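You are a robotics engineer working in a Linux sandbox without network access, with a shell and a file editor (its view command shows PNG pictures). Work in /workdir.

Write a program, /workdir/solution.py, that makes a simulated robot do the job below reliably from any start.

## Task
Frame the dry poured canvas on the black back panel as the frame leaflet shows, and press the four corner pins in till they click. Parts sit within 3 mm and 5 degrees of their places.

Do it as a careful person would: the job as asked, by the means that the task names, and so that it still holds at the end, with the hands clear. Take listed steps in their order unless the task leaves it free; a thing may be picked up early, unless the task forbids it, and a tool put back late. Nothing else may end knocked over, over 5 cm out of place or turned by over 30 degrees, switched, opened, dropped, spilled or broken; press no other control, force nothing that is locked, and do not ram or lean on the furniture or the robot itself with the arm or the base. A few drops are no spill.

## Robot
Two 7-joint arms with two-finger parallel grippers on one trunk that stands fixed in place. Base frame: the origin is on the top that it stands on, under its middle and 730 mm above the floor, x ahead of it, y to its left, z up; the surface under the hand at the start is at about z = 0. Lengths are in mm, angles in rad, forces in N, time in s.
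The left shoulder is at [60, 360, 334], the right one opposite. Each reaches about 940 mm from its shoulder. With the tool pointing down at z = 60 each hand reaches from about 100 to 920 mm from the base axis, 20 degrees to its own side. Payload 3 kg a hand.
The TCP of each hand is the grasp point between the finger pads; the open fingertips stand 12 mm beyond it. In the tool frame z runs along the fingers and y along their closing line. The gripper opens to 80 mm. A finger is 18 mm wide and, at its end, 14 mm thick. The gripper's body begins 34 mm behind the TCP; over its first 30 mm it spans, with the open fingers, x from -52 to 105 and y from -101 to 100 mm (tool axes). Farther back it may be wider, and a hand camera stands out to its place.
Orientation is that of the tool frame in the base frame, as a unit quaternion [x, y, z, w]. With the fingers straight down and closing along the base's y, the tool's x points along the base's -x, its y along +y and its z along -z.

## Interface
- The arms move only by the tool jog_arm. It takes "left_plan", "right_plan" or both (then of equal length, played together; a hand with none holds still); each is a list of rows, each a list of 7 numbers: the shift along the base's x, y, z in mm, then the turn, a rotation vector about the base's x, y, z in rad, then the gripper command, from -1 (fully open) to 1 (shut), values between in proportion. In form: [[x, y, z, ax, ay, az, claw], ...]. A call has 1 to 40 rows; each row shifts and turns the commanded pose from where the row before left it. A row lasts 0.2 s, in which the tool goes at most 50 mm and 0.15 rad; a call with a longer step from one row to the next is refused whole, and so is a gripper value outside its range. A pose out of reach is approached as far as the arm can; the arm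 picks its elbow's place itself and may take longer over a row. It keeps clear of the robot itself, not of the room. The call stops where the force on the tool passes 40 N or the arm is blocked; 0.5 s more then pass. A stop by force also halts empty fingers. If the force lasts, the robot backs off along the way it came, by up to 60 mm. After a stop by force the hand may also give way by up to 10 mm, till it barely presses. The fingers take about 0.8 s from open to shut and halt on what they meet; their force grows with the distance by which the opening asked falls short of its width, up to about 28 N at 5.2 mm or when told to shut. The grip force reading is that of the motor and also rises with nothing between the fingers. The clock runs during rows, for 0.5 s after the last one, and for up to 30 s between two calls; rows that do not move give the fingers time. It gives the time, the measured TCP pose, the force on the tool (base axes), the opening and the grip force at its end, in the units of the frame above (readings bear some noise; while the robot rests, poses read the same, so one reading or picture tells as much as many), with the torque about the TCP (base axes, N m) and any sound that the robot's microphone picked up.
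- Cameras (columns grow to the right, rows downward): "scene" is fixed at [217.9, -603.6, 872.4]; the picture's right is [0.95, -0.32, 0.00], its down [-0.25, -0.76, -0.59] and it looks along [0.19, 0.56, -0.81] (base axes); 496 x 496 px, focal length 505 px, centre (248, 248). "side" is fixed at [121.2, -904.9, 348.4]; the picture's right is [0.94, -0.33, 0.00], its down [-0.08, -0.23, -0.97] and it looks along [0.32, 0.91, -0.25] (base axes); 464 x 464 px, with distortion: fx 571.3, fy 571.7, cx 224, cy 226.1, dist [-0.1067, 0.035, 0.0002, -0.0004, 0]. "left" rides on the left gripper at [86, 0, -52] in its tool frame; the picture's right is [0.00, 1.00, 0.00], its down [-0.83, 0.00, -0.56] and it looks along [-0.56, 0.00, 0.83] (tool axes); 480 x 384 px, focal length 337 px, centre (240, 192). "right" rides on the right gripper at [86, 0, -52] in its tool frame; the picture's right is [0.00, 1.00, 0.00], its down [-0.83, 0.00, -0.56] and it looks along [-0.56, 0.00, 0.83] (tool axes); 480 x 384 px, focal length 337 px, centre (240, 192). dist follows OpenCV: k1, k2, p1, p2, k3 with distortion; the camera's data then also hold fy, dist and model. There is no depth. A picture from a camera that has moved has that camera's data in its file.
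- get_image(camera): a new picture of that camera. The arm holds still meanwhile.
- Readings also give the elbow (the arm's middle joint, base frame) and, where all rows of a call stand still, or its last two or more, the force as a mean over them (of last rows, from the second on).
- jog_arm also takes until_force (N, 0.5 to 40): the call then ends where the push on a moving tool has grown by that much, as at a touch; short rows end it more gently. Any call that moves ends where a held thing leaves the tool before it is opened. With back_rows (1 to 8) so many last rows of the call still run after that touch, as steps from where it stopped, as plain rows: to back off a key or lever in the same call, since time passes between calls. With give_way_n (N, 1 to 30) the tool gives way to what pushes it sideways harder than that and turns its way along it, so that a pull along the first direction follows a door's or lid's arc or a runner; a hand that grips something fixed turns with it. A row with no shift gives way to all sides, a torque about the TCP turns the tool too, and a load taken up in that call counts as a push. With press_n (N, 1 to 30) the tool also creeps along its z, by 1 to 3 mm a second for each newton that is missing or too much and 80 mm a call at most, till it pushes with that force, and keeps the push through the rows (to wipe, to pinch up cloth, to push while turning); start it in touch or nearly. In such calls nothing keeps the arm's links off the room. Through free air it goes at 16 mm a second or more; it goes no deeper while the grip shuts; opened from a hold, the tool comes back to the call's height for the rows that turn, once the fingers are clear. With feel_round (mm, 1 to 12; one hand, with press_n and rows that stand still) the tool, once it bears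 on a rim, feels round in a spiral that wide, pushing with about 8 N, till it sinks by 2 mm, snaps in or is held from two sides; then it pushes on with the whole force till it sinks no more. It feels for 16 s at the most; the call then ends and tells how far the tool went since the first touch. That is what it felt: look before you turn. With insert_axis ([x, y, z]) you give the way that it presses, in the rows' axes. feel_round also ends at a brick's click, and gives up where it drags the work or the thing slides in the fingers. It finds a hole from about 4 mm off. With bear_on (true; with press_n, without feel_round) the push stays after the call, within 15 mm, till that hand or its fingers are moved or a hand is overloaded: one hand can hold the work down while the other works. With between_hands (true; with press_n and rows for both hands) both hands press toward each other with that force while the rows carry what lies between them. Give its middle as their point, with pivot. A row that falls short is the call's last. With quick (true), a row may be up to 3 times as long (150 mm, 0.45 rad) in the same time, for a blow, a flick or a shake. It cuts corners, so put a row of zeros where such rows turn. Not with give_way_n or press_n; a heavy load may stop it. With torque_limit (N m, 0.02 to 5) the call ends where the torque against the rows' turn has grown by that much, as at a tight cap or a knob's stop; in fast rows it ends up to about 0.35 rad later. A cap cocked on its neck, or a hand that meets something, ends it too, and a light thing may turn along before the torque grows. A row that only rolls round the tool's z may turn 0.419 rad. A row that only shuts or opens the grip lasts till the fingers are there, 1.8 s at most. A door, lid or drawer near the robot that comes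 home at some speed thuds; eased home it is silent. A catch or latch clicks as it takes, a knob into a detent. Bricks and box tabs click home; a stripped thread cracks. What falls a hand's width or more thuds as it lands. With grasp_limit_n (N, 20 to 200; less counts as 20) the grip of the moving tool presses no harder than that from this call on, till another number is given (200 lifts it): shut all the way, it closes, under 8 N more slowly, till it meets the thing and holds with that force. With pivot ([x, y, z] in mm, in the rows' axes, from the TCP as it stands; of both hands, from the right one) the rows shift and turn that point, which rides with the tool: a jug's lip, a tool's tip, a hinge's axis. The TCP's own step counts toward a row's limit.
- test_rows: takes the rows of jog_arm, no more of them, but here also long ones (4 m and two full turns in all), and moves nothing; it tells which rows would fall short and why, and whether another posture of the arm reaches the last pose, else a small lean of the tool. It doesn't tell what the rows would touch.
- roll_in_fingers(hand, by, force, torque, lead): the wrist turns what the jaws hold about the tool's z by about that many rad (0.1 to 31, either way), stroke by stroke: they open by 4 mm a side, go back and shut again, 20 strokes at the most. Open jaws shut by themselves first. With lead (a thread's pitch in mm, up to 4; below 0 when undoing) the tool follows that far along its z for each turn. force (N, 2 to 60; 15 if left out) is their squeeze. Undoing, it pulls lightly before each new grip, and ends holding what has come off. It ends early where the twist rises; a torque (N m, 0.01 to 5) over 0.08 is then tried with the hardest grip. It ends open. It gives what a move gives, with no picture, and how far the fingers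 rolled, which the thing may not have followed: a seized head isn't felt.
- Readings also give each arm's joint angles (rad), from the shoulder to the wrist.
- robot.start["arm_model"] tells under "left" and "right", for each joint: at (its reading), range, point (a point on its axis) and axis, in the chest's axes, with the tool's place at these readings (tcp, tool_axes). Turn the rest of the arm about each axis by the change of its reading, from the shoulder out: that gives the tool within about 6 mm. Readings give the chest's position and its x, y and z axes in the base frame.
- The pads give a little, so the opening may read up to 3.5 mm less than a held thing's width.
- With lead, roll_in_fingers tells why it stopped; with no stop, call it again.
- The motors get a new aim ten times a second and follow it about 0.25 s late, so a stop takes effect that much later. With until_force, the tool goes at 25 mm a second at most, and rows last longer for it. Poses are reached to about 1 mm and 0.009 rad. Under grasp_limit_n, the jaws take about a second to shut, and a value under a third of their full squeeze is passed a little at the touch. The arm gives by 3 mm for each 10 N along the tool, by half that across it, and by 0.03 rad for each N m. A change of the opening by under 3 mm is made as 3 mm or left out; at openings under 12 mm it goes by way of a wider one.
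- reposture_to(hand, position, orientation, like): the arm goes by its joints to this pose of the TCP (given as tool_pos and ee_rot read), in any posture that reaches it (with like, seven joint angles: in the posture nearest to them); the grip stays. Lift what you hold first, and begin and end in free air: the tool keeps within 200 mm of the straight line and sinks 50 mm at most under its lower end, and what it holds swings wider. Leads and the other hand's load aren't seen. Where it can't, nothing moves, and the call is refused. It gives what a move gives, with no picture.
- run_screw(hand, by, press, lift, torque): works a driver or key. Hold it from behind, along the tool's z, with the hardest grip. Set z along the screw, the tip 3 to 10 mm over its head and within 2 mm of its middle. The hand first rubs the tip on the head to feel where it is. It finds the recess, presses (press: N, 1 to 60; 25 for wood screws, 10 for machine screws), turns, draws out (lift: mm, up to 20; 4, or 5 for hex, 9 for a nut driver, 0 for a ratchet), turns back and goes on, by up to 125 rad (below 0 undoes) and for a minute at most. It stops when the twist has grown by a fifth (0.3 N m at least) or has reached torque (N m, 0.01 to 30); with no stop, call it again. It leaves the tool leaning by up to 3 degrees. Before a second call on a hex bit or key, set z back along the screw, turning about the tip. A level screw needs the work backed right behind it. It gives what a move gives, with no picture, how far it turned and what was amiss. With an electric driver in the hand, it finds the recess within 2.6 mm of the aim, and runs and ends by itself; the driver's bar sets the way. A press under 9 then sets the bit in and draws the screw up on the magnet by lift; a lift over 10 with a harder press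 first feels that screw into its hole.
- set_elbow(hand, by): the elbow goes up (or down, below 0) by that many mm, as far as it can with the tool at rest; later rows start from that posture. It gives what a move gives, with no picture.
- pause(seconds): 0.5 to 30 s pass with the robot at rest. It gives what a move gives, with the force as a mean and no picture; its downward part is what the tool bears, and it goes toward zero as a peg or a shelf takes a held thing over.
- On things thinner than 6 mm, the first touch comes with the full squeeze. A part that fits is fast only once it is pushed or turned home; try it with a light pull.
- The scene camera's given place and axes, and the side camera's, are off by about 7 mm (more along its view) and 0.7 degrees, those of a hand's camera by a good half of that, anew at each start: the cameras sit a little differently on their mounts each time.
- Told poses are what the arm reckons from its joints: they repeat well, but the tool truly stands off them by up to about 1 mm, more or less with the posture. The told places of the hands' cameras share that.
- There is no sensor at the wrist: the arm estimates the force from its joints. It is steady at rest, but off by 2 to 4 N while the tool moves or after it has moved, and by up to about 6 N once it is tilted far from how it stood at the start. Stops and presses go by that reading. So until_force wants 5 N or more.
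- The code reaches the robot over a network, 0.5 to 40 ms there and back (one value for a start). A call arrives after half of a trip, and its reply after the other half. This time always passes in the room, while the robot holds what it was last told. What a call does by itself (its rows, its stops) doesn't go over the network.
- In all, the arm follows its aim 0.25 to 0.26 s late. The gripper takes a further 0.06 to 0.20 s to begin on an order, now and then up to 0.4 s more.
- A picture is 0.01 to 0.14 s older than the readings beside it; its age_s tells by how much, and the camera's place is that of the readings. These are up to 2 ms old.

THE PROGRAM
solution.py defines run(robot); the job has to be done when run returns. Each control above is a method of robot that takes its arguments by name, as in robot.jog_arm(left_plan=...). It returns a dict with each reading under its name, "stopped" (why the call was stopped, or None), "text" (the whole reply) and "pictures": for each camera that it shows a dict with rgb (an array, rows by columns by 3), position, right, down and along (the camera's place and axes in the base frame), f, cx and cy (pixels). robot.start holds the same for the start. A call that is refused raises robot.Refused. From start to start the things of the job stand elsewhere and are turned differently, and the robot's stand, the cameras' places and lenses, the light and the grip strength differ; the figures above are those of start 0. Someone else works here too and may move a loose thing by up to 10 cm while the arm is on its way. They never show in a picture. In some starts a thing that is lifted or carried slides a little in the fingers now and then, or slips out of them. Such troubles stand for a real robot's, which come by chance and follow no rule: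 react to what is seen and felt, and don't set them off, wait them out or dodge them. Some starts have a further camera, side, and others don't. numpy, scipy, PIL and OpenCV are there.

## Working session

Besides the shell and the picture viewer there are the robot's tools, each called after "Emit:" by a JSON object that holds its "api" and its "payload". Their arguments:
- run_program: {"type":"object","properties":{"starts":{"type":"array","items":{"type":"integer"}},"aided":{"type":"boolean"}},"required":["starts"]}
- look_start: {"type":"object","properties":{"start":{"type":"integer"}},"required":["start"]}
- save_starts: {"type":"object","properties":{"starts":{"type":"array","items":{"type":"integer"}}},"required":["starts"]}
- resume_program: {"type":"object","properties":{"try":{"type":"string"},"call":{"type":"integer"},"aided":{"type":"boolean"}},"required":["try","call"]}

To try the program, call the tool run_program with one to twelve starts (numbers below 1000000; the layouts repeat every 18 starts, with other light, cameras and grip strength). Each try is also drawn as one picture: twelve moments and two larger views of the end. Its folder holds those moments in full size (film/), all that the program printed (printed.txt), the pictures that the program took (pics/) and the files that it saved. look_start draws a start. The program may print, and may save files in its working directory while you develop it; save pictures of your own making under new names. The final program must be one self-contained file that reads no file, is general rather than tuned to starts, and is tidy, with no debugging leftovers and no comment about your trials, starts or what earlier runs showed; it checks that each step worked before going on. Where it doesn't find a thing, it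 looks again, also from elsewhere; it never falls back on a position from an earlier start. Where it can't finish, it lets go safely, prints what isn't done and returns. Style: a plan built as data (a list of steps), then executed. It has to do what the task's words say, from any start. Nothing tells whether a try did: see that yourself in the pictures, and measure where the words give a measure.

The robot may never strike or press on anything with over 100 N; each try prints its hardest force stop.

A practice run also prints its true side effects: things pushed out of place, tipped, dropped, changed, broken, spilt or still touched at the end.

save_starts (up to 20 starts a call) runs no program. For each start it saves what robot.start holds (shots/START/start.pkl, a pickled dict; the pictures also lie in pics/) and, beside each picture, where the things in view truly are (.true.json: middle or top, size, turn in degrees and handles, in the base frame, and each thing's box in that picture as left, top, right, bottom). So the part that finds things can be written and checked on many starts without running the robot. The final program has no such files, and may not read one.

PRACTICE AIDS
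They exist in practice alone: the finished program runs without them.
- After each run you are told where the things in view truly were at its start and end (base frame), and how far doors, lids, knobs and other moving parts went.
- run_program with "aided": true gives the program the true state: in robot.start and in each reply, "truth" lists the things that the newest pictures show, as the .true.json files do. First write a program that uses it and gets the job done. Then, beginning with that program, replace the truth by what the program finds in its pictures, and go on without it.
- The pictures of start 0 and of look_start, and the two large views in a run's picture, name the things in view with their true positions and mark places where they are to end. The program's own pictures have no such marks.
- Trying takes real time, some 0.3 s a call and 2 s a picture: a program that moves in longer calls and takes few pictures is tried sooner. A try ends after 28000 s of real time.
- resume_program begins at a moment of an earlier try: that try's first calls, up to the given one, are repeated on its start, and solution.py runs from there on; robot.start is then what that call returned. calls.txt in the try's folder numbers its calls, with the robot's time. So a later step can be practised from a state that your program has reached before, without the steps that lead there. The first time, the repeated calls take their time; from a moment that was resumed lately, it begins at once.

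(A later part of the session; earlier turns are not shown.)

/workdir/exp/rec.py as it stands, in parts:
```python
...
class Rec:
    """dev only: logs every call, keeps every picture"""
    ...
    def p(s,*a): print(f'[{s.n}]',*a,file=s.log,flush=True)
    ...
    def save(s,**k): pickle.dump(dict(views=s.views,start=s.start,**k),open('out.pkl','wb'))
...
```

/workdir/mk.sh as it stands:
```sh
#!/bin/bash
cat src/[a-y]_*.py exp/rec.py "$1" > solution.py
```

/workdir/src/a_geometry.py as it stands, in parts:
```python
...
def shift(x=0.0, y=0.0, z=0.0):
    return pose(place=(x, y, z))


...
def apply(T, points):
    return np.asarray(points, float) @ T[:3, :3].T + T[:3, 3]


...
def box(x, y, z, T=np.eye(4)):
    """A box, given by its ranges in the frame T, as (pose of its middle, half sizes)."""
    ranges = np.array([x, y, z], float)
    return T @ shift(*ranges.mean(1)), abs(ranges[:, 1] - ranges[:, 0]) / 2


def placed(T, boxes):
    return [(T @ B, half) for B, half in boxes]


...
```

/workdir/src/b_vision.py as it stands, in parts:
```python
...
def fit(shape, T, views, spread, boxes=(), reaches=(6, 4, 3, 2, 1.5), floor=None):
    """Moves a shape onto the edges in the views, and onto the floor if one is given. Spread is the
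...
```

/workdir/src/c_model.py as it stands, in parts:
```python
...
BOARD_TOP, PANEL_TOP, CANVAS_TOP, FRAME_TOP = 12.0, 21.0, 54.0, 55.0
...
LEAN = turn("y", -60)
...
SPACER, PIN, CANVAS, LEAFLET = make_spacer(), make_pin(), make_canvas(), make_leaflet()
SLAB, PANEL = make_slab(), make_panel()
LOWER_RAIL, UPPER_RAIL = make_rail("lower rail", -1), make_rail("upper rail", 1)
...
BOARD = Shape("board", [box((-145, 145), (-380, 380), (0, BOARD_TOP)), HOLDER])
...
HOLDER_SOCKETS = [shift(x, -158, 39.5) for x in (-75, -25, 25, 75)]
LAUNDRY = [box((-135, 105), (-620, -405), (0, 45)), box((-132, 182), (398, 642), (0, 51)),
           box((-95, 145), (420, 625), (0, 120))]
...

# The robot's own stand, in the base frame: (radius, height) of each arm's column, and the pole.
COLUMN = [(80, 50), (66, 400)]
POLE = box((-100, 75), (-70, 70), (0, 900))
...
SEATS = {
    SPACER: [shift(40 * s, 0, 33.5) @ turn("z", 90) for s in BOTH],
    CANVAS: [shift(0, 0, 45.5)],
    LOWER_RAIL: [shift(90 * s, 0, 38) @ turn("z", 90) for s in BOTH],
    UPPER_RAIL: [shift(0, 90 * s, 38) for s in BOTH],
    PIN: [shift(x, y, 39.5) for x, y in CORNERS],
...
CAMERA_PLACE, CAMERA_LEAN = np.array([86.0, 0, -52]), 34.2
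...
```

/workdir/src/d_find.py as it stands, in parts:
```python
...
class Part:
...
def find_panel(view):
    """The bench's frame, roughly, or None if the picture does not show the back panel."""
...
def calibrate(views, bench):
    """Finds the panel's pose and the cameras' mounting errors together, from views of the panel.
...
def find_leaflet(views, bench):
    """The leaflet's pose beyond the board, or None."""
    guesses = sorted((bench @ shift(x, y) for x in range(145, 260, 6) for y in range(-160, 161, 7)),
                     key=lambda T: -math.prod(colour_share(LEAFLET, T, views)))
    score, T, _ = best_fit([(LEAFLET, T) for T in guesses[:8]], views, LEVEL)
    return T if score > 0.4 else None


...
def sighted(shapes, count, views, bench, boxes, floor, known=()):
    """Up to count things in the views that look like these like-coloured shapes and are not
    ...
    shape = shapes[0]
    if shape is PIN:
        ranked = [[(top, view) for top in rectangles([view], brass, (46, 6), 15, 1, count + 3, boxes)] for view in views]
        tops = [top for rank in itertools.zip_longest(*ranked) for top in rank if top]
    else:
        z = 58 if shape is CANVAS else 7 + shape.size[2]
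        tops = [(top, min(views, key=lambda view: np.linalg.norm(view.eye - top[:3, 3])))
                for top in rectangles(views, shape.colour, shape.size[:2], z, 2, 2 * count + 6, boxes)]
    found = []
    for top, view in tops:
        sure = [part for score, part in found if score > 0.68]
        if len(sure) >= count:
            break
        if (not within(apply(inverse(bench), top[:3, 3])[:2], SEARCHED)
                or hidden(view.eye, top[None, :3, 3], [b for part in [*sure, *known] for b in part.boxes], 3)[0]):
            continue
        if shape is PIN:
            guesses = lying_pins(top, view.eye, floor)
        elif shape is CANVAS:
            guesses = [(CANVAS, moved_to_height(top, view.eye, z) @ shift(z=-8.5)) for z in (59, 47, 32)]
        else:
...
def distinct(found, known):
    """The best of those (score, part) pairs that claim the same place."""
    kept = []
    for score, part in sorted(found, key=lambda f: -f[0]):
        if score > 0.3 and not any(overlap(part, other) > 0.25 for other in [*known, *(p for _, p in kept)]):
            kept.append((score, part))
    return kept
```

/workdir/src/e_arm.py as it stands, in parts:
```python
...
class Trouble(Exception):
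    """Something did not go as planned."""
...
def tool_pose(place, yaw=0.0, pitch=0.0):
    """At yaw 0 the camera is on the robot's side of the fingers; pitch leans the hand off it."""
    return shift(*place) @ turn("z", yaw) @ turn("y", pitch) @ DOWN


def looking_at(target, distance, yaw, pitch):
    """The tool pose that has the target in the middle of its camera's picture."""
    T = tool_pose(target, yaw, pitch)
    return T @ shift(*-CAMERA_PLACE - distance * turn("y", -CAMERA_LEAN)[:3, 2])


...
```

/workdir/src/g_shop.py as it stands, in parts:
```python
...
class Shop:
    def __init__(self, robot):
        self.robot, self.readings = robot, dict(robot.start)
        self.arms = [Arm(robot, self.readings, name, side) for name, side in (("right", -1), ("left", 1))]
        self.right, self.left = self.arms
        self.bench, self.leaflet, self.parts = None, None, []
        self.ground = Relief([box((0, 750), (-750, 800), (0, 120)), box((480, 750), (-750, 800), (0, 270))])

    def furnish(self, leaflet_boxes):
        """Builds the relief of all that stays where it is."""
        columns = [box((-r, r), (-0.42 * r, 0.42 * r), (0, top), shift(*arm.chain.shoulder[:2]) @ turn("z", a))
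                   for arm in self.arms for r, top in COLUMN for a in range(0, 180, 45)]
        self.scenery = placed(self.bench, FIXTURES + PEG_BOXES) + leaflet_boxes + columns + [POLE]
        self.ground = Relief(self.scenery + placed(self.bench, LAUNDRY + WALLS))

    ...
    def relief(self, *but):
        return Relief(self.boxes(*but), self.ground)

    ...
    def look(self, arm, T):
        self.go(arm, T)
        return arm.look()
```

View /workdir/v/a.png

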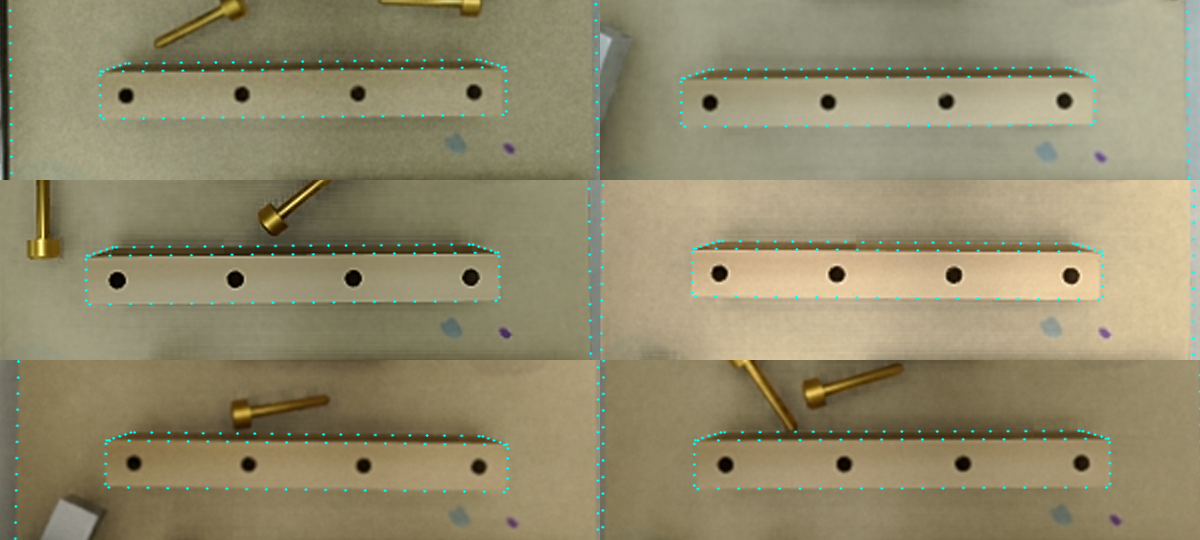

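```bash
cd /workdir && cat >> src/g_shop.py <<'EOF'

    def nearer_arm(self, place):
        return min(self.arms, key=lambda arm: np.linalg.norm(place - arm.chain.shoulder))

    def missing(self, shapes):
        return sum(len(SEATS[shape]) for shape in shapes) - sum(part.shape in shapes for part in self.parts)

    def sight_parts(self, views):
        """Adds whatever the views show of the parts that are missing."""
        for shapes in LOOKALIKES:
            if self.missing(shapes):
                boxes = self.scenery + placed(self.bench, LAUNDRY) + self.boxes()
                found = sighted(shapes, self.missing(shapes), views, self.bench, boxes, self.relief(), self.parts)
                for score, part in found:
                    if score > SURE and self.missing([part.shape]):
                        self.parts.append(part)


SURE = 0.55
LOOKALIKES = [[CANVAS], [LOWER_RAIL, UPPER_RAIL], [SPACER], [PIN]]
OVERVIEWS = [(330, 20), (330, -160), (330, 180), (440, 0)]
PANEL_VIEWS = [(50, 20), (0, -5), (0, 34), (-100, 10)]


def survey(shop):
    """Finds the panel, the leaflet and the loose parts, and how the hands' cameras are mounted."""
    for x, y in OVERVIEWS:
        overview = shop.look(shop.right, looking_at((x, y, 0), 440, 0, CAMERA_LEAN))
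        shop.bench = find_panel(overview)
        if shop.bench is not None:
            break
    else:
        raise Trouble("the back panel is not in sight")
    shop.furnish(placed(shop.bench, BEYOND_BOARD))
    of_panel, of_leaflet, of_board = [], [], [overview]
    for arm in shop.arms:
        middle = apply(shop.bench, (0, 0, PANEL_TOP))
        of_panel += [shop.look(arm, looking_at(middle, 240, yaw * arm.side, pitch)) for yaw, pitch in PANEL_VIEWS]
        of_leaflet.append(shop.look(arm, tool_pose(apply(shop.bench, (40, 70 * arm.side, 320)))))
        of_board += [shop.look(arm, looking_at(apply(shop.bench, (0, y * arm.side, 0)), 345, -90 * arm.side, 34))
                     for y in (100, 230, 355)]
    bench, agreement = calibrate(of_panel, shop.bench)
    if agreement < 0.4:
        raise Trouble("the pictures of the back panel do not agree")
    shop.bench = fit(BOARD, bench, of_board, (0, 0, 0, 0, 0, 1), placed(bench, PANEL.boxes))[1]
    leaflet = find_leaflet(of_leaflet, shop.bench)
    shop.furnish(placed(shop.bench, BEYOND_BOARD) if leaflet is None else placed(leaflet, LEAFLET.boxes))
    shop.sight_parts(of_board + of_leaflet)
EOF
python3 - <<'EOF'
s=open('/workdir/src/c_model.py').read()
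s=s.replace('''
# The robot's own stand''','''BEYOND_BOARD = [box((0, 308), (-500, 500), (-6, 0), shift(150) @ LEAN), box((300, 450), (-500, 500), (0, 265))]

# The robot's own stand''')
open('/workdir/src/c_model.py','w').write(s)
s=open('/workdir/src/d_find.py').read()
s=s.replace('''    found = []
    for top, view in tops:''','''    found = []
    if shape is PIN:
        standing = [fit(PIN, bench @ socket, views, (1, 1, 1, 1, 1, 0), boxes) for socket in HOLDER_SOCKETS]
        found = distinct([(score, Part(PIN, T)) for score, T in standing], known)
    for top, view in tops:''')
open('/workdir/src/d_find.py','w').write(s)
s=open('/workdir/src/g_shop.py').read()
s=s.replace("self.bench, self.leaflet, self.parts = None, None, []","self.bench, self.scenery, self.parts = None, [], []")
open('/workdir/src/g_shop.py','w').write(s)
EOF
cat > exp/s2.py <<'EOF'
def run(robot):
    R=Rec(robot); shop=Shop(R)
    try:
        survey(shop)
        tr=list({(t['name'],*t['centre']):t for v in R.views for t in v['truth']}.values())
        print(len(shop.parts),[round(min(np.linalg.norm(p.place-t['centre']) for t in tr),1).item() for p in shop.parts])
    except Exception:
        print(traceback.format_exc())
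    R.save(bench=shop.bench,scenery=shop.scenery,parts=[(p.shape.name,p.T) for p in shop.parts])
EOF
./mk.sh exp/s2.py
```

```text
(no output)
```

Emit:
{"api": "run_program", "payload": {"starts": [186,187,191,193,195,196], "aided": true}}

```text
start 186: the program ran to its end; ended at 86 s after 40 calls; force stops 0; side effects: none; picture: runs/017_start186/film.png
truly, at the start (base frame, mm): canvas spacer middle [292.0, -374.0, 25.0], turned -4.0 degrees; canvas spacer middle [172.0, -308.0, 25.0], turned 93.0 degrees; dry poured canvas middle [363.0, -282.0, 51.0], turned -90.0 degrees; lower frame rail middle [303.0, 163.0, 29.0], turned 0.0 degrees; upper frame rail middle [303.0, 221.0, 29.0], turned 0.0 degrees; lower frame rail middle [303.0, 279.0, 29.0], turned 0.0 degrees; upper frame rail middle [352.0, 332.0, 29.0], turned 6.0 degrees; corner pin middle [415.0, -169.0, 17.0], turned -27.0 degrees; corner pin middle [237.0, -181.0, 17.0], turned 65.0 degrees; corner pin middle [179.0, -165.0, 17.0], turned 120.0 degrees; corner pin middle [346.0, 135.0, 17.0], turned 110.0 degrees; frame leaflet middle [573.0, 20.0, 133.0], turned -92.0 degrees; folded purple paint shirt middle [289.0, -507.0, 31.0], turned -89.0 degrees; folded teal paint shirt middle [288.0, -515.0, 10.0], turned -91.0 degrees; back panel middle [303.0, -2.0, 21.0], turned -90.0 degrees
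truly, at the end (base frame, mm): canvas spacer middle [292.0, -374.0, 25.0], turned -4.0 degrees; canvas spacer middle [172.0, -308.0, 25.0], turned 93.0 degrees; dry poured canvas middle [363.0, -282.0, 51.0], turned -90.0 degrees; lower frame rail middle [303.0, 163.0, 29.0], turned 0.0 degrees; upper frame rail middle [303.0, 221.0, 29.0], turned 0.0 degrees; lower frame rail middle [303.0, 279.0, 29.0], turned 0.0 degrees; upper frame rail middle [352.0, 332.0, 29.0], turned 6.0 degrees; corner pin middle [415.0, -169.0, 17.0], turned -27.0 degrees; corner pin middle [237.0, -181.0, 17.0], turned 65.0 degrees; corner pin middle [179.0, -165.0, 17.0], turned 120.0 degrees; corner pin middle [346.0, 135.0, 17.0], turned 110.0 degrees; yellow paint shirt middle [319.0, 521.0, 36.0], its own corners (two of the hem, then the upper outer ends) [[323.0, 442.0, 5.0], [315.0, 514.0, 5.0], [417.0, 570.0, 5.0], [242.0, 466.0, 5.0]], the middle of its top edge [342.0, 605.0, 9.0], 20% lying open; laundry tray middle [328.0, 518.0, 25.0], turned 0.0 degrees; back panel middle [303.0, -2.0, 21.0], turned -90.0 degrees; framing board middle [303.0, -2.0, 28.0], turned -90.0 degrees; frame leaflet middle [573.0, 20.0, 133.0], turned -92.0 degrees
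11 [1.1, 0.6, 1.2, 1.1, 1.3, 1.7, 1.7, 0.4, 1.5, 0.7, 2.4]

start 187: the program ran to its end; ended at 85 s after 41 calls; force stops 0; side effects: none; picture: runs/017_start187/film.png
truly, at the start (base frame, mm): canvas spacer middle [243.0, -232.0, 25.0], turned -90.0 degrees; canvas spacer middle [188.0, -232.0, 25.0], turned -90.0 degrees; dry poured canvas middle [363.0, -232.0, 51.0], turned -90.0 degrees; lower frame rail middle [364.0, 181.0, 29.0], turned -178.0 degrees; upper frame rail middle [342.0, 274.0, 29.0], turned 173.0 degrees; lower frame rail middle [303.0, 329.0, 29.0], turned 0.0 degrees; upper frame rail middle [303.0, 387.0, 29.0], turned 0.0 degrees; corner pin middle [181.0, -87.0, 17.0], turned 148.0 degrees; corner pin middle [157.0, 10.0, 15.0], turned 154.0 degrees; corner pin middle [147.0, -227.0, 12.0], turned -152.0 degrees; corner pin middle [455.0, -58.0, 12.0], turned 40.0 degrees; frame leaflet middle [595.0, 41.0, 133.0], turned -90.0 degrees
truly, at the end (base frame, mm): canvas spacer middle [243.0, -232.0, 25.0], turned -90.0 degrees; canvas spacer middle [188.0, -232.0, 25.0], turned -90.0 degrees; dry poured canvas middle [363.0, -232.0, 51.0], turned -90.0 degrees; lower frame rail middle [364.0, 181.0, 29.0], turned -178.0 degrees; upper frame rail middle [342.0, 274.0, 29.0], turned 173.0 degrees; lower frame rail middle [303.0, 329.0, 29.0], turned 0.0 degrees; upper frame rail middle [303.0, 387.0, 29.0], turned 0.0 degrees; corner pin middle [181.0, -87.0, 17.0], turned 148.0 degrees; corner pin middle [157.0, 10.0, 15.0], turned 154.0 degrees; corner pin middle [147.0, -227.0, 12.0], turned -152.0 degrees; corner pin middle [455.0, -58.0, 12.0], turned 40.0 degrees; yellow paint shirt middle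 [319.0, 571.0, 36.0], its own corners (two of the hem, then the upper outer ends) [[323.0, 492.0, 5.0], [315.0, 564.0, 5.0], [417.0, 620.0, 5.0], [242.0, 516.0, 5.0]], the middle of its top edge [342.0, 655.0, 9.0], 20% lying open; laundry tray middle [328.0, 568.0, 25.0], turned 0.0 degrees; back panel middle [303.0, 48.0, 21.0], turned -90.0 degrees; framing board middle [303.0, 48.0, 28.0], turned -90.0 degrees; folded purple paint shirt middle [289.0, -457.0, 31.0], turned -89.0 degrees
11 [0.6, 1.0, 1.1, 1.2, 0.8, 0.9, 0.5, 1.5, 2.5, 1.6, 1.4]

start 191: the program ran to its end; ended at 88 s after 40 calls; force stops 0; side effects: none; picture: runs/017_start191/film.png
truly, at the start (base frame, mm): canvas spacer middle [243.0, -282.0, 25.0], turned -90.0 degrees; canvas spacer middle [188.0, -282.0, 25.0], turned -90.0 degrees; dry poured canvas middle [363.0, -282.0, 51.0], turned -90.0 degrees; lower frame rail middle [303.0, 163.0, 29.0], turned 0.0 degrees; upper frame rail middle [303.0, 221.0, 29.0], turned 0.0 degrees; lower frame rail middle [303.0, 279.0, 29.0], turned 0.0 degrees; upper frame rail middle [303.0, 337.0, 29.0], turned 0.0 degrees; corner pin middle [446.0, 10.0, 16.0], turned 30.0 degrees; corner pin middle [140.0, -242.0, 5.0], turned 173.0 degrees; corner pin middle [231.0, -120.0, 17.0], turned 47.0 degrees; corner pin middle [378.0, -160.0, 40.0], turned -90.0 degrees; frame leaflet middle [592.0, -27.0, 133.0], turned -90.0 degrees; folded purple paint shirt middle [289.0, -507.0, 31.0], turned -89.0 degrees; folded teal paint shirt middle [288.0, -515.0, 10.0], turned -91.0 degrees; back panel middle [303.0, -2.0, 21.0], turned -90.0 degrees; framing board middle [303.0, -2.0, 28.0], turned -90.0 degrees
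truly, at the end (base frame, mm): canvas spacer middle [243.0, -282.0, 25.0], turned -90.0 degrees; canvas spacer middle [188.0, -282.0, 25.0], turned -90.0 degrees; dry poured canvas middle [363.0, -282.0, 51.0], turned -90.0 degrees; lower frame rail middle [303.0, 163.0, 29.0], turned 0.0 degrees; upper frame rail middle [303.0, 221.0, 29.0], turned 0.0 degrees; lower frame rail middle [303.0, 279.0, 29.0], turned 0.0 degrees; upper frame rail middle [303.0, 337.0, 29.0], turned 0.0 degrees; corner pin middle [446.0, 10.0, 16.0], turned 30.0 degrees; corner pin middle [140.0, -242.0, 5.0], turned 173.0 degrees; corner pin middle [231.0, -120.0, 17.0], turned 47.0 degrees; corner pin middle [378.0, -160.0, 40.0], turned -90.0 degrees; yellow paint shirt middle [319.0, 521.0, 36.0], its own corners (two of the hem, then the upper outer ends) [[323.0, 442.0, 5.0], [315.0, 514.0, 5.0], [417.0, 570.0, 5.0], [242.0, 466.0, 5.0]], the middle of its top edge [342.0, 605.0, 9.0], 20% lying open; laundry tray middle [328.0, 518.0, 25.0], turned 0.0 degrees; back panel middle [303.0, -2.0, 21.0], turned -90.0 degrees; framing board middle [303.0, -2.0, 28.0], turned -90.0 degrees
11 [1.0, 0.9, 0.9, 0.8, 0.7, 0.7, 0.6, 1.7, 0.5, 1.3, 1.2]

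start 193: the program ran to its end; ended at 87 s after 41 calls; force stops 0; side effects: none; picture: runs/017_start193/film.png
truly, at the start (base frame, mm): canvas spacer middle [293.0, -282.0, 25.0], turned -90.0 degrees; canvas spacer middle [212.0, -299.0, 25.0], turned -92.0 degrees; dry poured canvas middle [413.0, -282.0, 51.0], turned -90.0 degrees; lower frame rail middle [353.0, 163.0, 29.0], turned 0.0 degrees; upper frame rail middle [353.0, 221.0, 29.0], turned 0.0 degrees; lower frame rail middle [353.0, 279.0, 29.0], turned 0.0 degrees; upper frame rail middle [318.0, 375.0, 29.0], turned -1.0 degrees; corner pin middle [266.0, 127.0, 17.0], turned -68.0 degrees; corner pin middle [201.0, 74.0, 13.0], turned -152.0 degrees; corner pin middle [511.0, 14.0, 5.0], turned -44.0 degrees; corner pin middle [447.0, -123.0, 17.0], turned -39.0 degrees; frame leaflet middle [643.0, 26.0, 133.0], turned -91.0 degrees; back panel middle [353.0, -2.0, 21.0], turned -90.0 degrees; framing board middle [353.0, -2.0, 28.0], turned -90.0 degrees; yellow paint shirt middle [369.0, 521.0, 36.0], its own corners (two of the hem, then the upper outer ends) [[373.0, 442.0, 5.0], [365.0, 514.0, 5.0], [467.0, 570.0, 5.0], [292.0, 466.0, 5.0]], the middle of its top edge [392.0, 605.0, 9.0], 20% lying open; laundry tray middle [378.0, 518.0, 25.0], turned 0.0 degrees
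truly, at the end (base frame, mm): canvas spacer middle [293.0, -282.0, 25.0], turned -90.0 degrees; canvas spacer middle [212.0, -299.0, 25.0], turned -92.0 degrees; dry poured canvas middle [413.0, -282.0, 51.0], turned -90.0 degrees; lower frame rail middle [353.0, 163.0, 29.0], turned 0.0 degrees; upper frame rail middle [353.0, 221.0, 29.0], turned 0.0 degrees; lower frame rail middle [353.0, 279.0, 29.0], turned 0.0 degrees; upper frame rail middle [318.0, 375.0, 29.0], turned -1.0 degrees; corner pin middle [266.0, 127.0, 17.0], turned -68.0 degrees; corner pin middle [201.0, 74.0, 13.0], turned -152.0 degrees; corner pin middle [511.0, 14.0, 5.0], turned -44.0 degrees; corner pin middle [447.0, -123.0, 17.0], turned -39.0 degrees; yellow paint shirt middle [369.0, 521.0, 36.0], its own corners (two of the hem, then the upper outer ends) [[373.0, 442.0, 5.0], [365.0, 514.0, 5.0], [467.0, 570.0, 5.0], [292.0, 466.0, 5.0]], the middle of its top edge [392.0, 605.0, 9.0], 20% lying open; laundry tray middle [378.0, 518.0, 25.0], turned 0.0 degrees; back panel middle [353.0, -2.0, 21.0], turned -90.0 degrees; framing board middle [353.0, -2.0, 28.0], turned -90.0 degrees; folded purple paint shirt middle [339.0, -507.0, 31.0], turned -89.0 degrees
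11 [1.1, 1.0, 1.1, 1.0, 1.0, 1.2, 1.1, 0.5, 1.3, 0.6, 1.6]

start 195: the program ran to its end; ended at 86 s after 40 calls; force stops 0; side effects: none; picture: runs/017_start195/film.png
truly, at the start (base frame, mm): canvas spacer middle [293.0, -332.0, 25.0], turned -90.0 degrees; canvas spacer middle [238.0, -332.0, 25.0], turned -90.0 degrees; dry poured canvas middle [413.0, -332.0, 51.0], turned -90.0 degrees; lower frame rail middle [373.0, 122.0, 29.0], turned -1.0 degrees; upper frame rail middle [353.0, 171.0, 29.0], turned 0.0 degrees; lower frame rail middle [353.0, 229.0, 29.0], turned 0.0 degrees; upper frame rail middle [353.0, 287.0, 29.0], turned 0.0 degrees; corner pin middle [273.0, -438.0, 12.0], turned -88.0 degrees; corner pin middle [223.0, -172.0, 17.0], turned 148.0 degrees; corner pin middle [170.0, -319.0, 5.0], turned -17.0 degrees; corner pin middle [489.0, -87.0, 17.0], turned -26.0 degrees; frame leaflet middle [611.0, -137.0, 133.0], turned -90.0 degrees; framing board middle [353.0, -52.0, 28.0], turned -90.0 degrees; back panel middle [353.0, -52.0, 21.0], turned -90.0 degrees; folded purple paint shirt middle [339.0, -557.0, 31.0], turned -89.0 degrees; folded teal paint shirt middle [338.0, -565.0, 10.0], turned -91.0 degrees
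truly, at the end (base frame, mm): canvas spacer middle [293.0, -332.0, 25.0], turned -90.0 degrees; canvas spacer middle [238.0, -332.0, 25.0], turned -90.0 degrees; dry poured canvas middle [413.0, -332.0, 51.0], turned -90.0 degrees; lower frame rail middle [373.0, 122.0, 29.0], turned -1.0 degrees; upper frame rail middle [353.0, 171.0, 29.0], turned 0.0 degrees; lower frame rail middle [353.0, 229.0, 29.0], turned 0.0 degrees; upper frame rail middle [353.0, 287.0, 29.0], turned 0.0 degrees; corner pin middle [273.0, -438.0, 12.0], turned -88.0 degrees; corner pin middle [223.0, -172.0, 17.0], turned 148.0 degrees; corner pin middle [170.0, -319.0, 5.0], turned -17.0 degrees; corner pin middle [489.0, -87.0, 17.0], turned -26.0 degrees; yellow paint shirt middle [369.0, 471.0, 36.0], its own corners (two of the hem, then the upper outer ends) [[373.0, 392.0, 5.0], [365.0, 464.0, 5.0], [467.0, 520.0, 5.0], [292.0, 416.0, 5.0]], the middle of its top edge [392.0, 555.0, 9.0], 20% lying open; laundry tray middle [378.0, 468.0, 25.0], turned 0.0 degrees; back panel middle [353.0, -52.0, 21.0], turned -90.0 degrees; framing board middle [353.0, -52.0, 28.0], turned -90.0 degrees; frame leaflet middle [611.0, -137.0, 133.0], turned -90.0 degrees
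11 [1.2, 1.1, 0.4, 1.2, 1.1, 1.6, 1.4, 1.1, 2.8, 1.6, 1.7]

start 196: the program ran to its end; ended at 86 s after 41 calls; force stops 0; side effects: none; picture: runs/017_start196/film.png
truly, at the start (base frame, mm): canvas spacer middle [293.0, -232.0, 25.0], turned -90.0 degrees; canvas spacer middle [218.0, -217.0, 25.0], turned 88.0 degrees; dry poured canvas middle [413.0, -232.0, 51.0], turned -90.0 degrees; lower frame rail middle [336.0, 183.0, 29.0], turned -3.0 degrees; upper frame rail middle [375.0, 279.0, 29.0], turned 175.0 degrees; lower frame rail middle [353.0, 329.0, 29.0], turned 0.0 degrees; upper frame rail middle [443.0, 413.0, 29.0], turned -175.0 degrees; corner pin middle [496.0, -129.0, 17.0], turned 18.0 degrees; corner pin middle [287.0, -337.0, 12.0], turned -92.0 degrees; corner pin middle [229.0, 121.0, 17.0], turned 94.0 degrees; corner pin middle [509.0, 13.0, 12.0], turned -27.0 degrees; frame leaflet middle [647.0, 48.0, 133.0], turned -90.0 degrees; back panel middle [353.0, 48.0, 21.0], turned -90.0 degrees; framing board middle [353.0, 48.0, 28.0], turned -90.0 degrees; folded purple paint shirt middle [339.0, -457.0, 31.0], turned -89.0 degrees; yellow paint shirt middle [369.0, 571.0, 36.0], its own corners (two of the hem, then the upper outer ends) [[373.0, 492.0, 5.0], [365.0, 564.0, 5.0], [467.0, 620.0, 5.0], [292.0, 516.0, 5.0]], the middle of its top edge [392.0, 655.0, 9.0], 20% lying open
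truly, at the end (base frame, mm): canvas spacer middle [293.0, -232.0, 25.0], turned -90.0 degrees; canvas spacer middle [218.0, -217.0, 25.0], turned 88.0 degrees; dry poured canvas middle [413.0, -232.0, 51.0], turned -90.0 degrees; lower frame rail middle [336.0, 183.0, 29.0], turned -3.0 degrees; upper frame rail middle [375.0, 279.0, 29.0], turned 175.0 degrees; lower frame rail middle [353.0, 329.0, 29.0], turned 0.0 degrees; upper frame rail middle [443.0, 413.0, 29.0], turned -175.0 degrees; corner pin middle [496.0, -129.0, 17.0], turned 18.0 degrees; corner pin middle [287.0, -337.0, 12.0], turned -92.0 degrees; corner pin middle [229.0, 121.0, 17.0], turned 94.0 degrees; corner pin middle [509.0, 13.0, 12.0], turned -27.0 degrees; yellow paint shirt middle [369.0, 571.0, 36.0], its own corners (two of the hem, then the upper outer ends) [[373.0, 492.0, 5.0], [365.0, 564.0, 5.0], [467.0, 620.0, 5.0], [292.0, 516.0, 5.0]], the middle of its top edge [392.0, 655.0, 9.0], 20% lying open; laundry tray middle [378.0, 568.0, 25.0], turned 0.0 degrees; back panel middle [353.0, 48.0, 21.0], turned -90.0 degrees; framing board middle [353.0, 48.0, 28.0], turned -90.0 degrees; folded purple paint shirt middle [339.0, -457.0, 31.0], turned -89.0 degrees
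11 [2.0, 1.1, 1.1, 0.7, 1.0, 1.9, 2.0, 2.1, 1.6, 1.4, 2.3]
```

```bash
cd /workdir; ls; ls src exp runs; cat mk.sh; wc -l src/*; cat src/a_geometry.py src/c_model.py
```

```text
dev.py
exp
explore_head.py
mk.sh
montage.py
old
pics
runs
shots
show.py
solution.py
src
start0
v
exp:
e1.py
e2.py
e3.py
e4.py
e5.py
e6.py
head.py
rec.py
s1.py
s2.py

runs:
002_start11
003_start11
005_start0
005_start1
006_start12
007_start180
007_start181
007_start182
007_start183
007_start184
007_start185
007_start188
007_start189
007_start190
007_start192
007_start194
007_start197
008_start11
009_start11
010_start14
011_start14
012_start14
013_start14
014_start14
015_start198
016_start198
017_start186
017_start187
017_start191
017_start193
017_start195
017_start196

src:
a_geometry.py
b_vision.py
c_model.py
d_find.py
e_arm.py
f_room.py
g_shop.py
#!/bin/bash
cat src/[a-y]_*.py exp/rec.py "$1" > solution.py
  102 src/a_geometry.py
  344 src/b_vision.py
  131 src/c_model.py
  182 src/d_find.py
  172 src/e_arm.py
  105 src/f_room.py
   96 src/g_shop.py
 1132 total
import itertools
import math

import cv2
import numpy as np
from scipy.linalg import block_diag
from scipy.spatial.transform import Rotation

# ---------------------------------------------------------------------------------------------
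# Geometry. Poses are 4 x 4 matrices, lengths are in mm and named angles in degrees.
# ---------------------------------------------------------------------------------------------

UP = np.array([0.0, 0.0, 1.0])


def unit(v):
    return v / np.maximum(np.linalg.norm(v, axis=-1, keepdims=True), 1e-9)


def ramp(x, low, high):
    """0 at low and 1 at high."""
    return np.clip((x - low) / (high - low), 0, 1)


def wrapped(degrees):
    return (degrees + 180) % 360 - 180


def pose(rotation=np.eye(3), place=(0, 0, 0)):
    T = np.eye(4)
    T[:3, :3], T[:3, 3] = rotation, place
    return T


def shift(x=0.0, y=0.0, z=0.0):
    return pose(place=(x, y, z))


def turn(axis, degrees):
    c, s = math.cos(math.radians(degrees)), math.sin(math.radians(degrees))
    i, j = {"x": (1, 2), "y": (2, 0), "z": (0, 1)}[axis]
    T = np.eye(4)
    T[i, i], T[i, j], T[j, i], T[j, j] = c, -s, s, c
    return T


def twist(v):
    """The pose of a shift v[:3] and a rotation vector v[3:]."""
    return pose(cv2.Rodrigues(np.array(v[3:], float))[0], v[:3])


def untwist(T):
    return np.r_[T[:3, 3], Rotation.from_matrix(T[:3, :3]).as_rotvec()]


def inverse(T):
    return pose(T[:3, :3].T, -T[:3, :3].T @ T[:3, 3])


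def apply(T, points):
    return np.asarray(points, float) @ T[:3, :3].T + T[:3, 3]


def step_between(A, B):
    """The shift and the rotation vector, in base axes, that lead from pose A to pose B."""
    return np.r_[B[:3, 3] - A[:3, 3], Rotation.from_matrix(B[:3, :3] @ A[:3, :3].T).as_rotvec()]


def stepped(A, step):
    return pose(twist(step)[:3, :3] @ A[:3, :3], A[:3, 3] + step[:3])


def heading(v):
    return math.degrees(math.atan2(v[1], v[0]))


def angle_between(a, b):
    return math.degrees(math.acos(np.clip(unit(a) @ unit(b), -1, 1)))


def box(x, y, z, T=np.eye(4)):
    """A box, given by its ranges in the frame T, as (pose of its middle, half sizes)."""
    ranges = np.array([x, y, z], float)
    return T @ shift(*ranges.mean(1)), abs(ranges[:, 1] - ranges[:, 0]) / 2


def placed(T, boxes):
    return [(T @ B, half) for B, half in boxes]


def hidden(eye, points, boxes, margin=0.0):
    """Which points lie behind or in one of the boxes, as seen from the eye."""
    if not len(boxes) or not len(points):
        return np.zeros(len(points), bool)
    B = np.array([b for b, _ in boxes])
    half = np.array([h for _, h in boxes])[:, None] + margin
    start = (eye - B[:, None, :3, 3]) @ B[:, :3, :3]
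    ray = (points - eye) @ B[:, :3, :3]
    ray[abs(ray) < 1e-9] = 1e-9
    a, b = (-half - start) / ray, (half - start) / ray
    enter, leave = np.minimum(a, b).max(2), np.maximum(a, b).min(2)
    return ((enter < leave) & (enter < 1) & (leave > 0)).any(0)


# ---------------------------------------------------------------------------------------------
# The kit, the bench and the gripper. A part's frame lies in its middle. The bench's frame lies
# on the table under the middle of the back panel, with the pin holder towards -y.
# ---------------------------------------------------------------------------------------------

BOARD_TOP, PANEL_TOP, CANVAS_TOP, FRAME_TOP = 12.0, 21.0, 54.0, 55.0
BOTH = (-1, 1)


def make_spacer():
    spacer = Shape("spacer", [box((-74, 74), (-10, 10), (-12.5, 3.5)),
                              box((-49, 49), (-10, 10), (3.5, 12.5))], white)
    half = [(74, -12.5), (74, 3.5), (49, 3.5), (49, 9.5), (46, 12.5)]
    return spacer.add_prism(half + [(-x, z) for x, z in half[::-1]], 10)


def make_rail(name, side):
    """A rail whose tongues are its lower half (side -1) or its upper half (side 1)."""
    rail = Shape(name, [box((-100, 100), (-10, 10), (0, 17 * side)),
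                        box((-79.5, 79.5), (-10, 10), (0, -17 * side))], brown)
    half = [(79.5, -17 * side), (79.5, 0), (100, 0), (100, 17 * side)][::side]
    rail.rings = [(np.array([90.0 * s, 0, max(0, 17 * side)]), 3.6, 1) for s in BOTH]
    return rail.add_prism(half + [(-x, z) for x, z in half[::-1]], 10)


def make_pin():
    pin = Shape("pin", [box((-7.5, 7.5), (-7.5, 7.5), (15.5, 24.5)), box((-3, 3), (-3, 3), (-24.5, 15.5))],
                brass, long_axis=2, rounding=2.3)
    pin.lathes = [(np.zeros(3), [(0, -24.5), (1.5, -24.5), (3, -21.5), (3, 15.5), (7.5, 15.5), (7.5, 24),
                                 (7, 24.5), (0, 24.5)])]
    pin.core = np.array([(0, 0, z) for z in range(-20, 15, 3)]
                        + [(x, y, 20) for x, y in lattice((3.5, 3.5), 3.5)], float)
    pin.skin = np.concatenate([r * circle(12)[0] + z * UP for r, z in
                               [(7.5, 24), (7.5, 15.5), (1.5, -24.5), *((3, z) for z in range(-21, 15, 4))]])
    return pin


def make_canvas():
    """The canvas, whose rounded edges make it look a little smaller than it is."""
    canvas = Shape("canvas", [box((-75, 75), (-75, 75), (-8.5, 8.5))], painted, rounding=3.2)
    return canvas.add_blocks([box((-74.7, 74.7), (-74.7, 74.7), (-8, 5.7))])


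PEGS = [(a * x, b * y) for x, y in ((40, 30), (90, 40), (40, 90)) for a in BOTH for b in BOTH]
CORNERS = [(90 * a, 90 * b) for a in BOTH for b in BOTH]


def make_slab():
    slab = [box((-100, 100), (-100, 100), (BOARD_TOP, PANEL_TOP))]
    return Shape("back panel", slab).add_blocks(slab)


def make_panel():
    panel = make_slab()
    peg = [(0, 0), (3.8, 0), (3.8, 6), (2.7, 9), (0, 9)]
    panel.lathes = [(np.array([x, y, PANEL_TOP]), peg) for x, y in PEGS]
    panel.rings = [(np.array([x, y, PANEL_TOP]), 3.5, 1) for x, y in CORNERS]
    return panel


LEAN = turn("y", -60)


def make_leaflet():
    """The leaning sheet with its three darkest drawings, in a frame at the middle of its foot."""
    leaflet = Shape("leaflet", [box((6, 308), (-210, 210), (-6, -0.5), LEAN),
                                box((152, 200), (-210, 210), (0, 265))], black, long_axis=1)
    drawings = [[(28, -196.5), (117.5, -196.5), (117.5, -106.5), (28, -106.5)],
                [(189.5, 195), (225, 161.5), (204, 105), (168, 138)],
                [(76.5, -7), (110, -41), (91, -96), (81, -96), (46, -62.5), (67, -7)]]
    drawings = [apply(LEAN, np.c_[corners, np.zeros(len(corners))]) for corners in drawings]
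    for corners in drawings:
        for start, end in zip(corners, np.roll(corners, -1, 0)):
            leaflet.add_edge(start, end - start, LEAN[:3, 2], LEAN[:3, 2], 5)
    leaflet.core = np.concatenate([c + share * (c.mean(0) - c) for c in drawings for share in (0.15, 0.6)])
    return leaflet


SPACER, PIN, CANVAS, LEAFLET = make_spacer(), make_pin(), make_canvas(), make_leaflet()
SLAB, PANEL = make_slab(), make_panel()
LOWER_RAIL, UPPER_RAIL = make_rail("lower rail", -1), make_rail("upper rail", 1)

HOLDER = box((-87.5, 87.5), (-168, -147.6), (BOARD_TOP, 55))
BOARD = Shape("board", [box((-145, 145), (-380, 380), (0, BOARD_TOP)), HOLDER])
BOARD.add_blocks(BOARD.boxes, 8)
STOPS = [box((-40, 40), (100.2, 110.4), (BOARD_TOP, 19), turn("z", a)) for a in (0, 90, 180, 270)]
RESTS = [box((-14, 134), (y - 5, y + 5), (BOARD_TOP, 42)) for y in (-245, -314)]
FIXTURES = BOARD.boxes + PANEL.boxes + STOPS + RESTS
PEG_BOXES = [box((x - 4, x + 4), (y - 4, y + 4), (PANEL_TOP, 30)) for x, y in PEGS]
HOLDER_SOCKETS = [shift(x, -158, 39.5) for x in (-75, -25, 25, 75)]
LAUNDRY = [box((-135, 105), (-620, -405), (0, 45)), box((-132, 182), (398, 642), (0, 51)),
           box((-95, 145), (420, 625), (0, 120))]
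WALLS = [box((-500, 600), (645, 900), (0, 2000)), box((430, 700), (-1000, 900), (0, 2000))]
BEYOND_BOARD = [box((0, 308), (-500, 500), (-6, 0), shift(150) @ LEAN), box((300, 450), (-500, 500), (0, 265))]

# The robot's own stand, in the base frame: (radius, height) of each arm's column, and the pole.
COLUMN = [(80, 50), (66, 400)]
POLE = box((-100, 75), (-70, 70), (0, 900))

# Where the leaflet puts each kind of part, in the bench's frame.
SEATS = {
    SPACER: [shift(40 * s, 0, 33.5) @ turn("z", 90) for s in BOTH],
    CANVAS: [shift(0, 0, 45.5)],
    LOWER_RAIL: [shift(90 * s, 0, 38) @ turn("z", 90) for s in BOTH],
    UPPER_RAIL: [shift(0, 90 * s, 38) for s in BOTH],
    PIN: [shift(x, y, 39.5) for x, y in CORNERS],
}

DOWN = turn("y", 180)
FINGERTIP, FULL_OPENING = 12.0, 80.0
CAMERA_PLACE, CAMERA_LEAN = np.array([86.0, 0, -52]), 34.2
HAND_BOXES = [box((-23, 23), (-104, 104), (-60, -31)), box((-34, 34), (-104, 104), (-110, -60)),
              box((-56, -31), (-20, 20), (-86, -42)),
              box((-17, 17), (-17, 17), (-15, 15), shift(89.7, 0, -65.8) @ turn("y", 52)),
              box((25, 85), (-10, 10), (-98, -68)), box((-47, 47), (-47, 47), (-230, -108)),
              box((0, 75), (0, 75), (-150, -105))]


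def finger_boxes(inside, outside):
    """The room that the fingers pass through between two openings."""
    return [b for s in BOTH for b in (
        box((-9, 9), (s * inside / 2, s * (outside / 2 + 14)), (-6, FINGERTIP)),
        box((-10.5, 10.5), (s * (inside / 2 + 3), s * (outside / 2 + 20)), (-14, -6)),
        box((-10.5, 10.5), (s * (inside / 2 + 6), s * (outside / 2 + 26)), (-34, -14)))]


def finger_blinds(T, opening):
    """What the fingers hide from their hand's camera."""
    return [box((-12, 12), (s * (opening / 2 - 1), s * (opening / 2 + 28)), (-40, 14), T) for s in BOTH]
```

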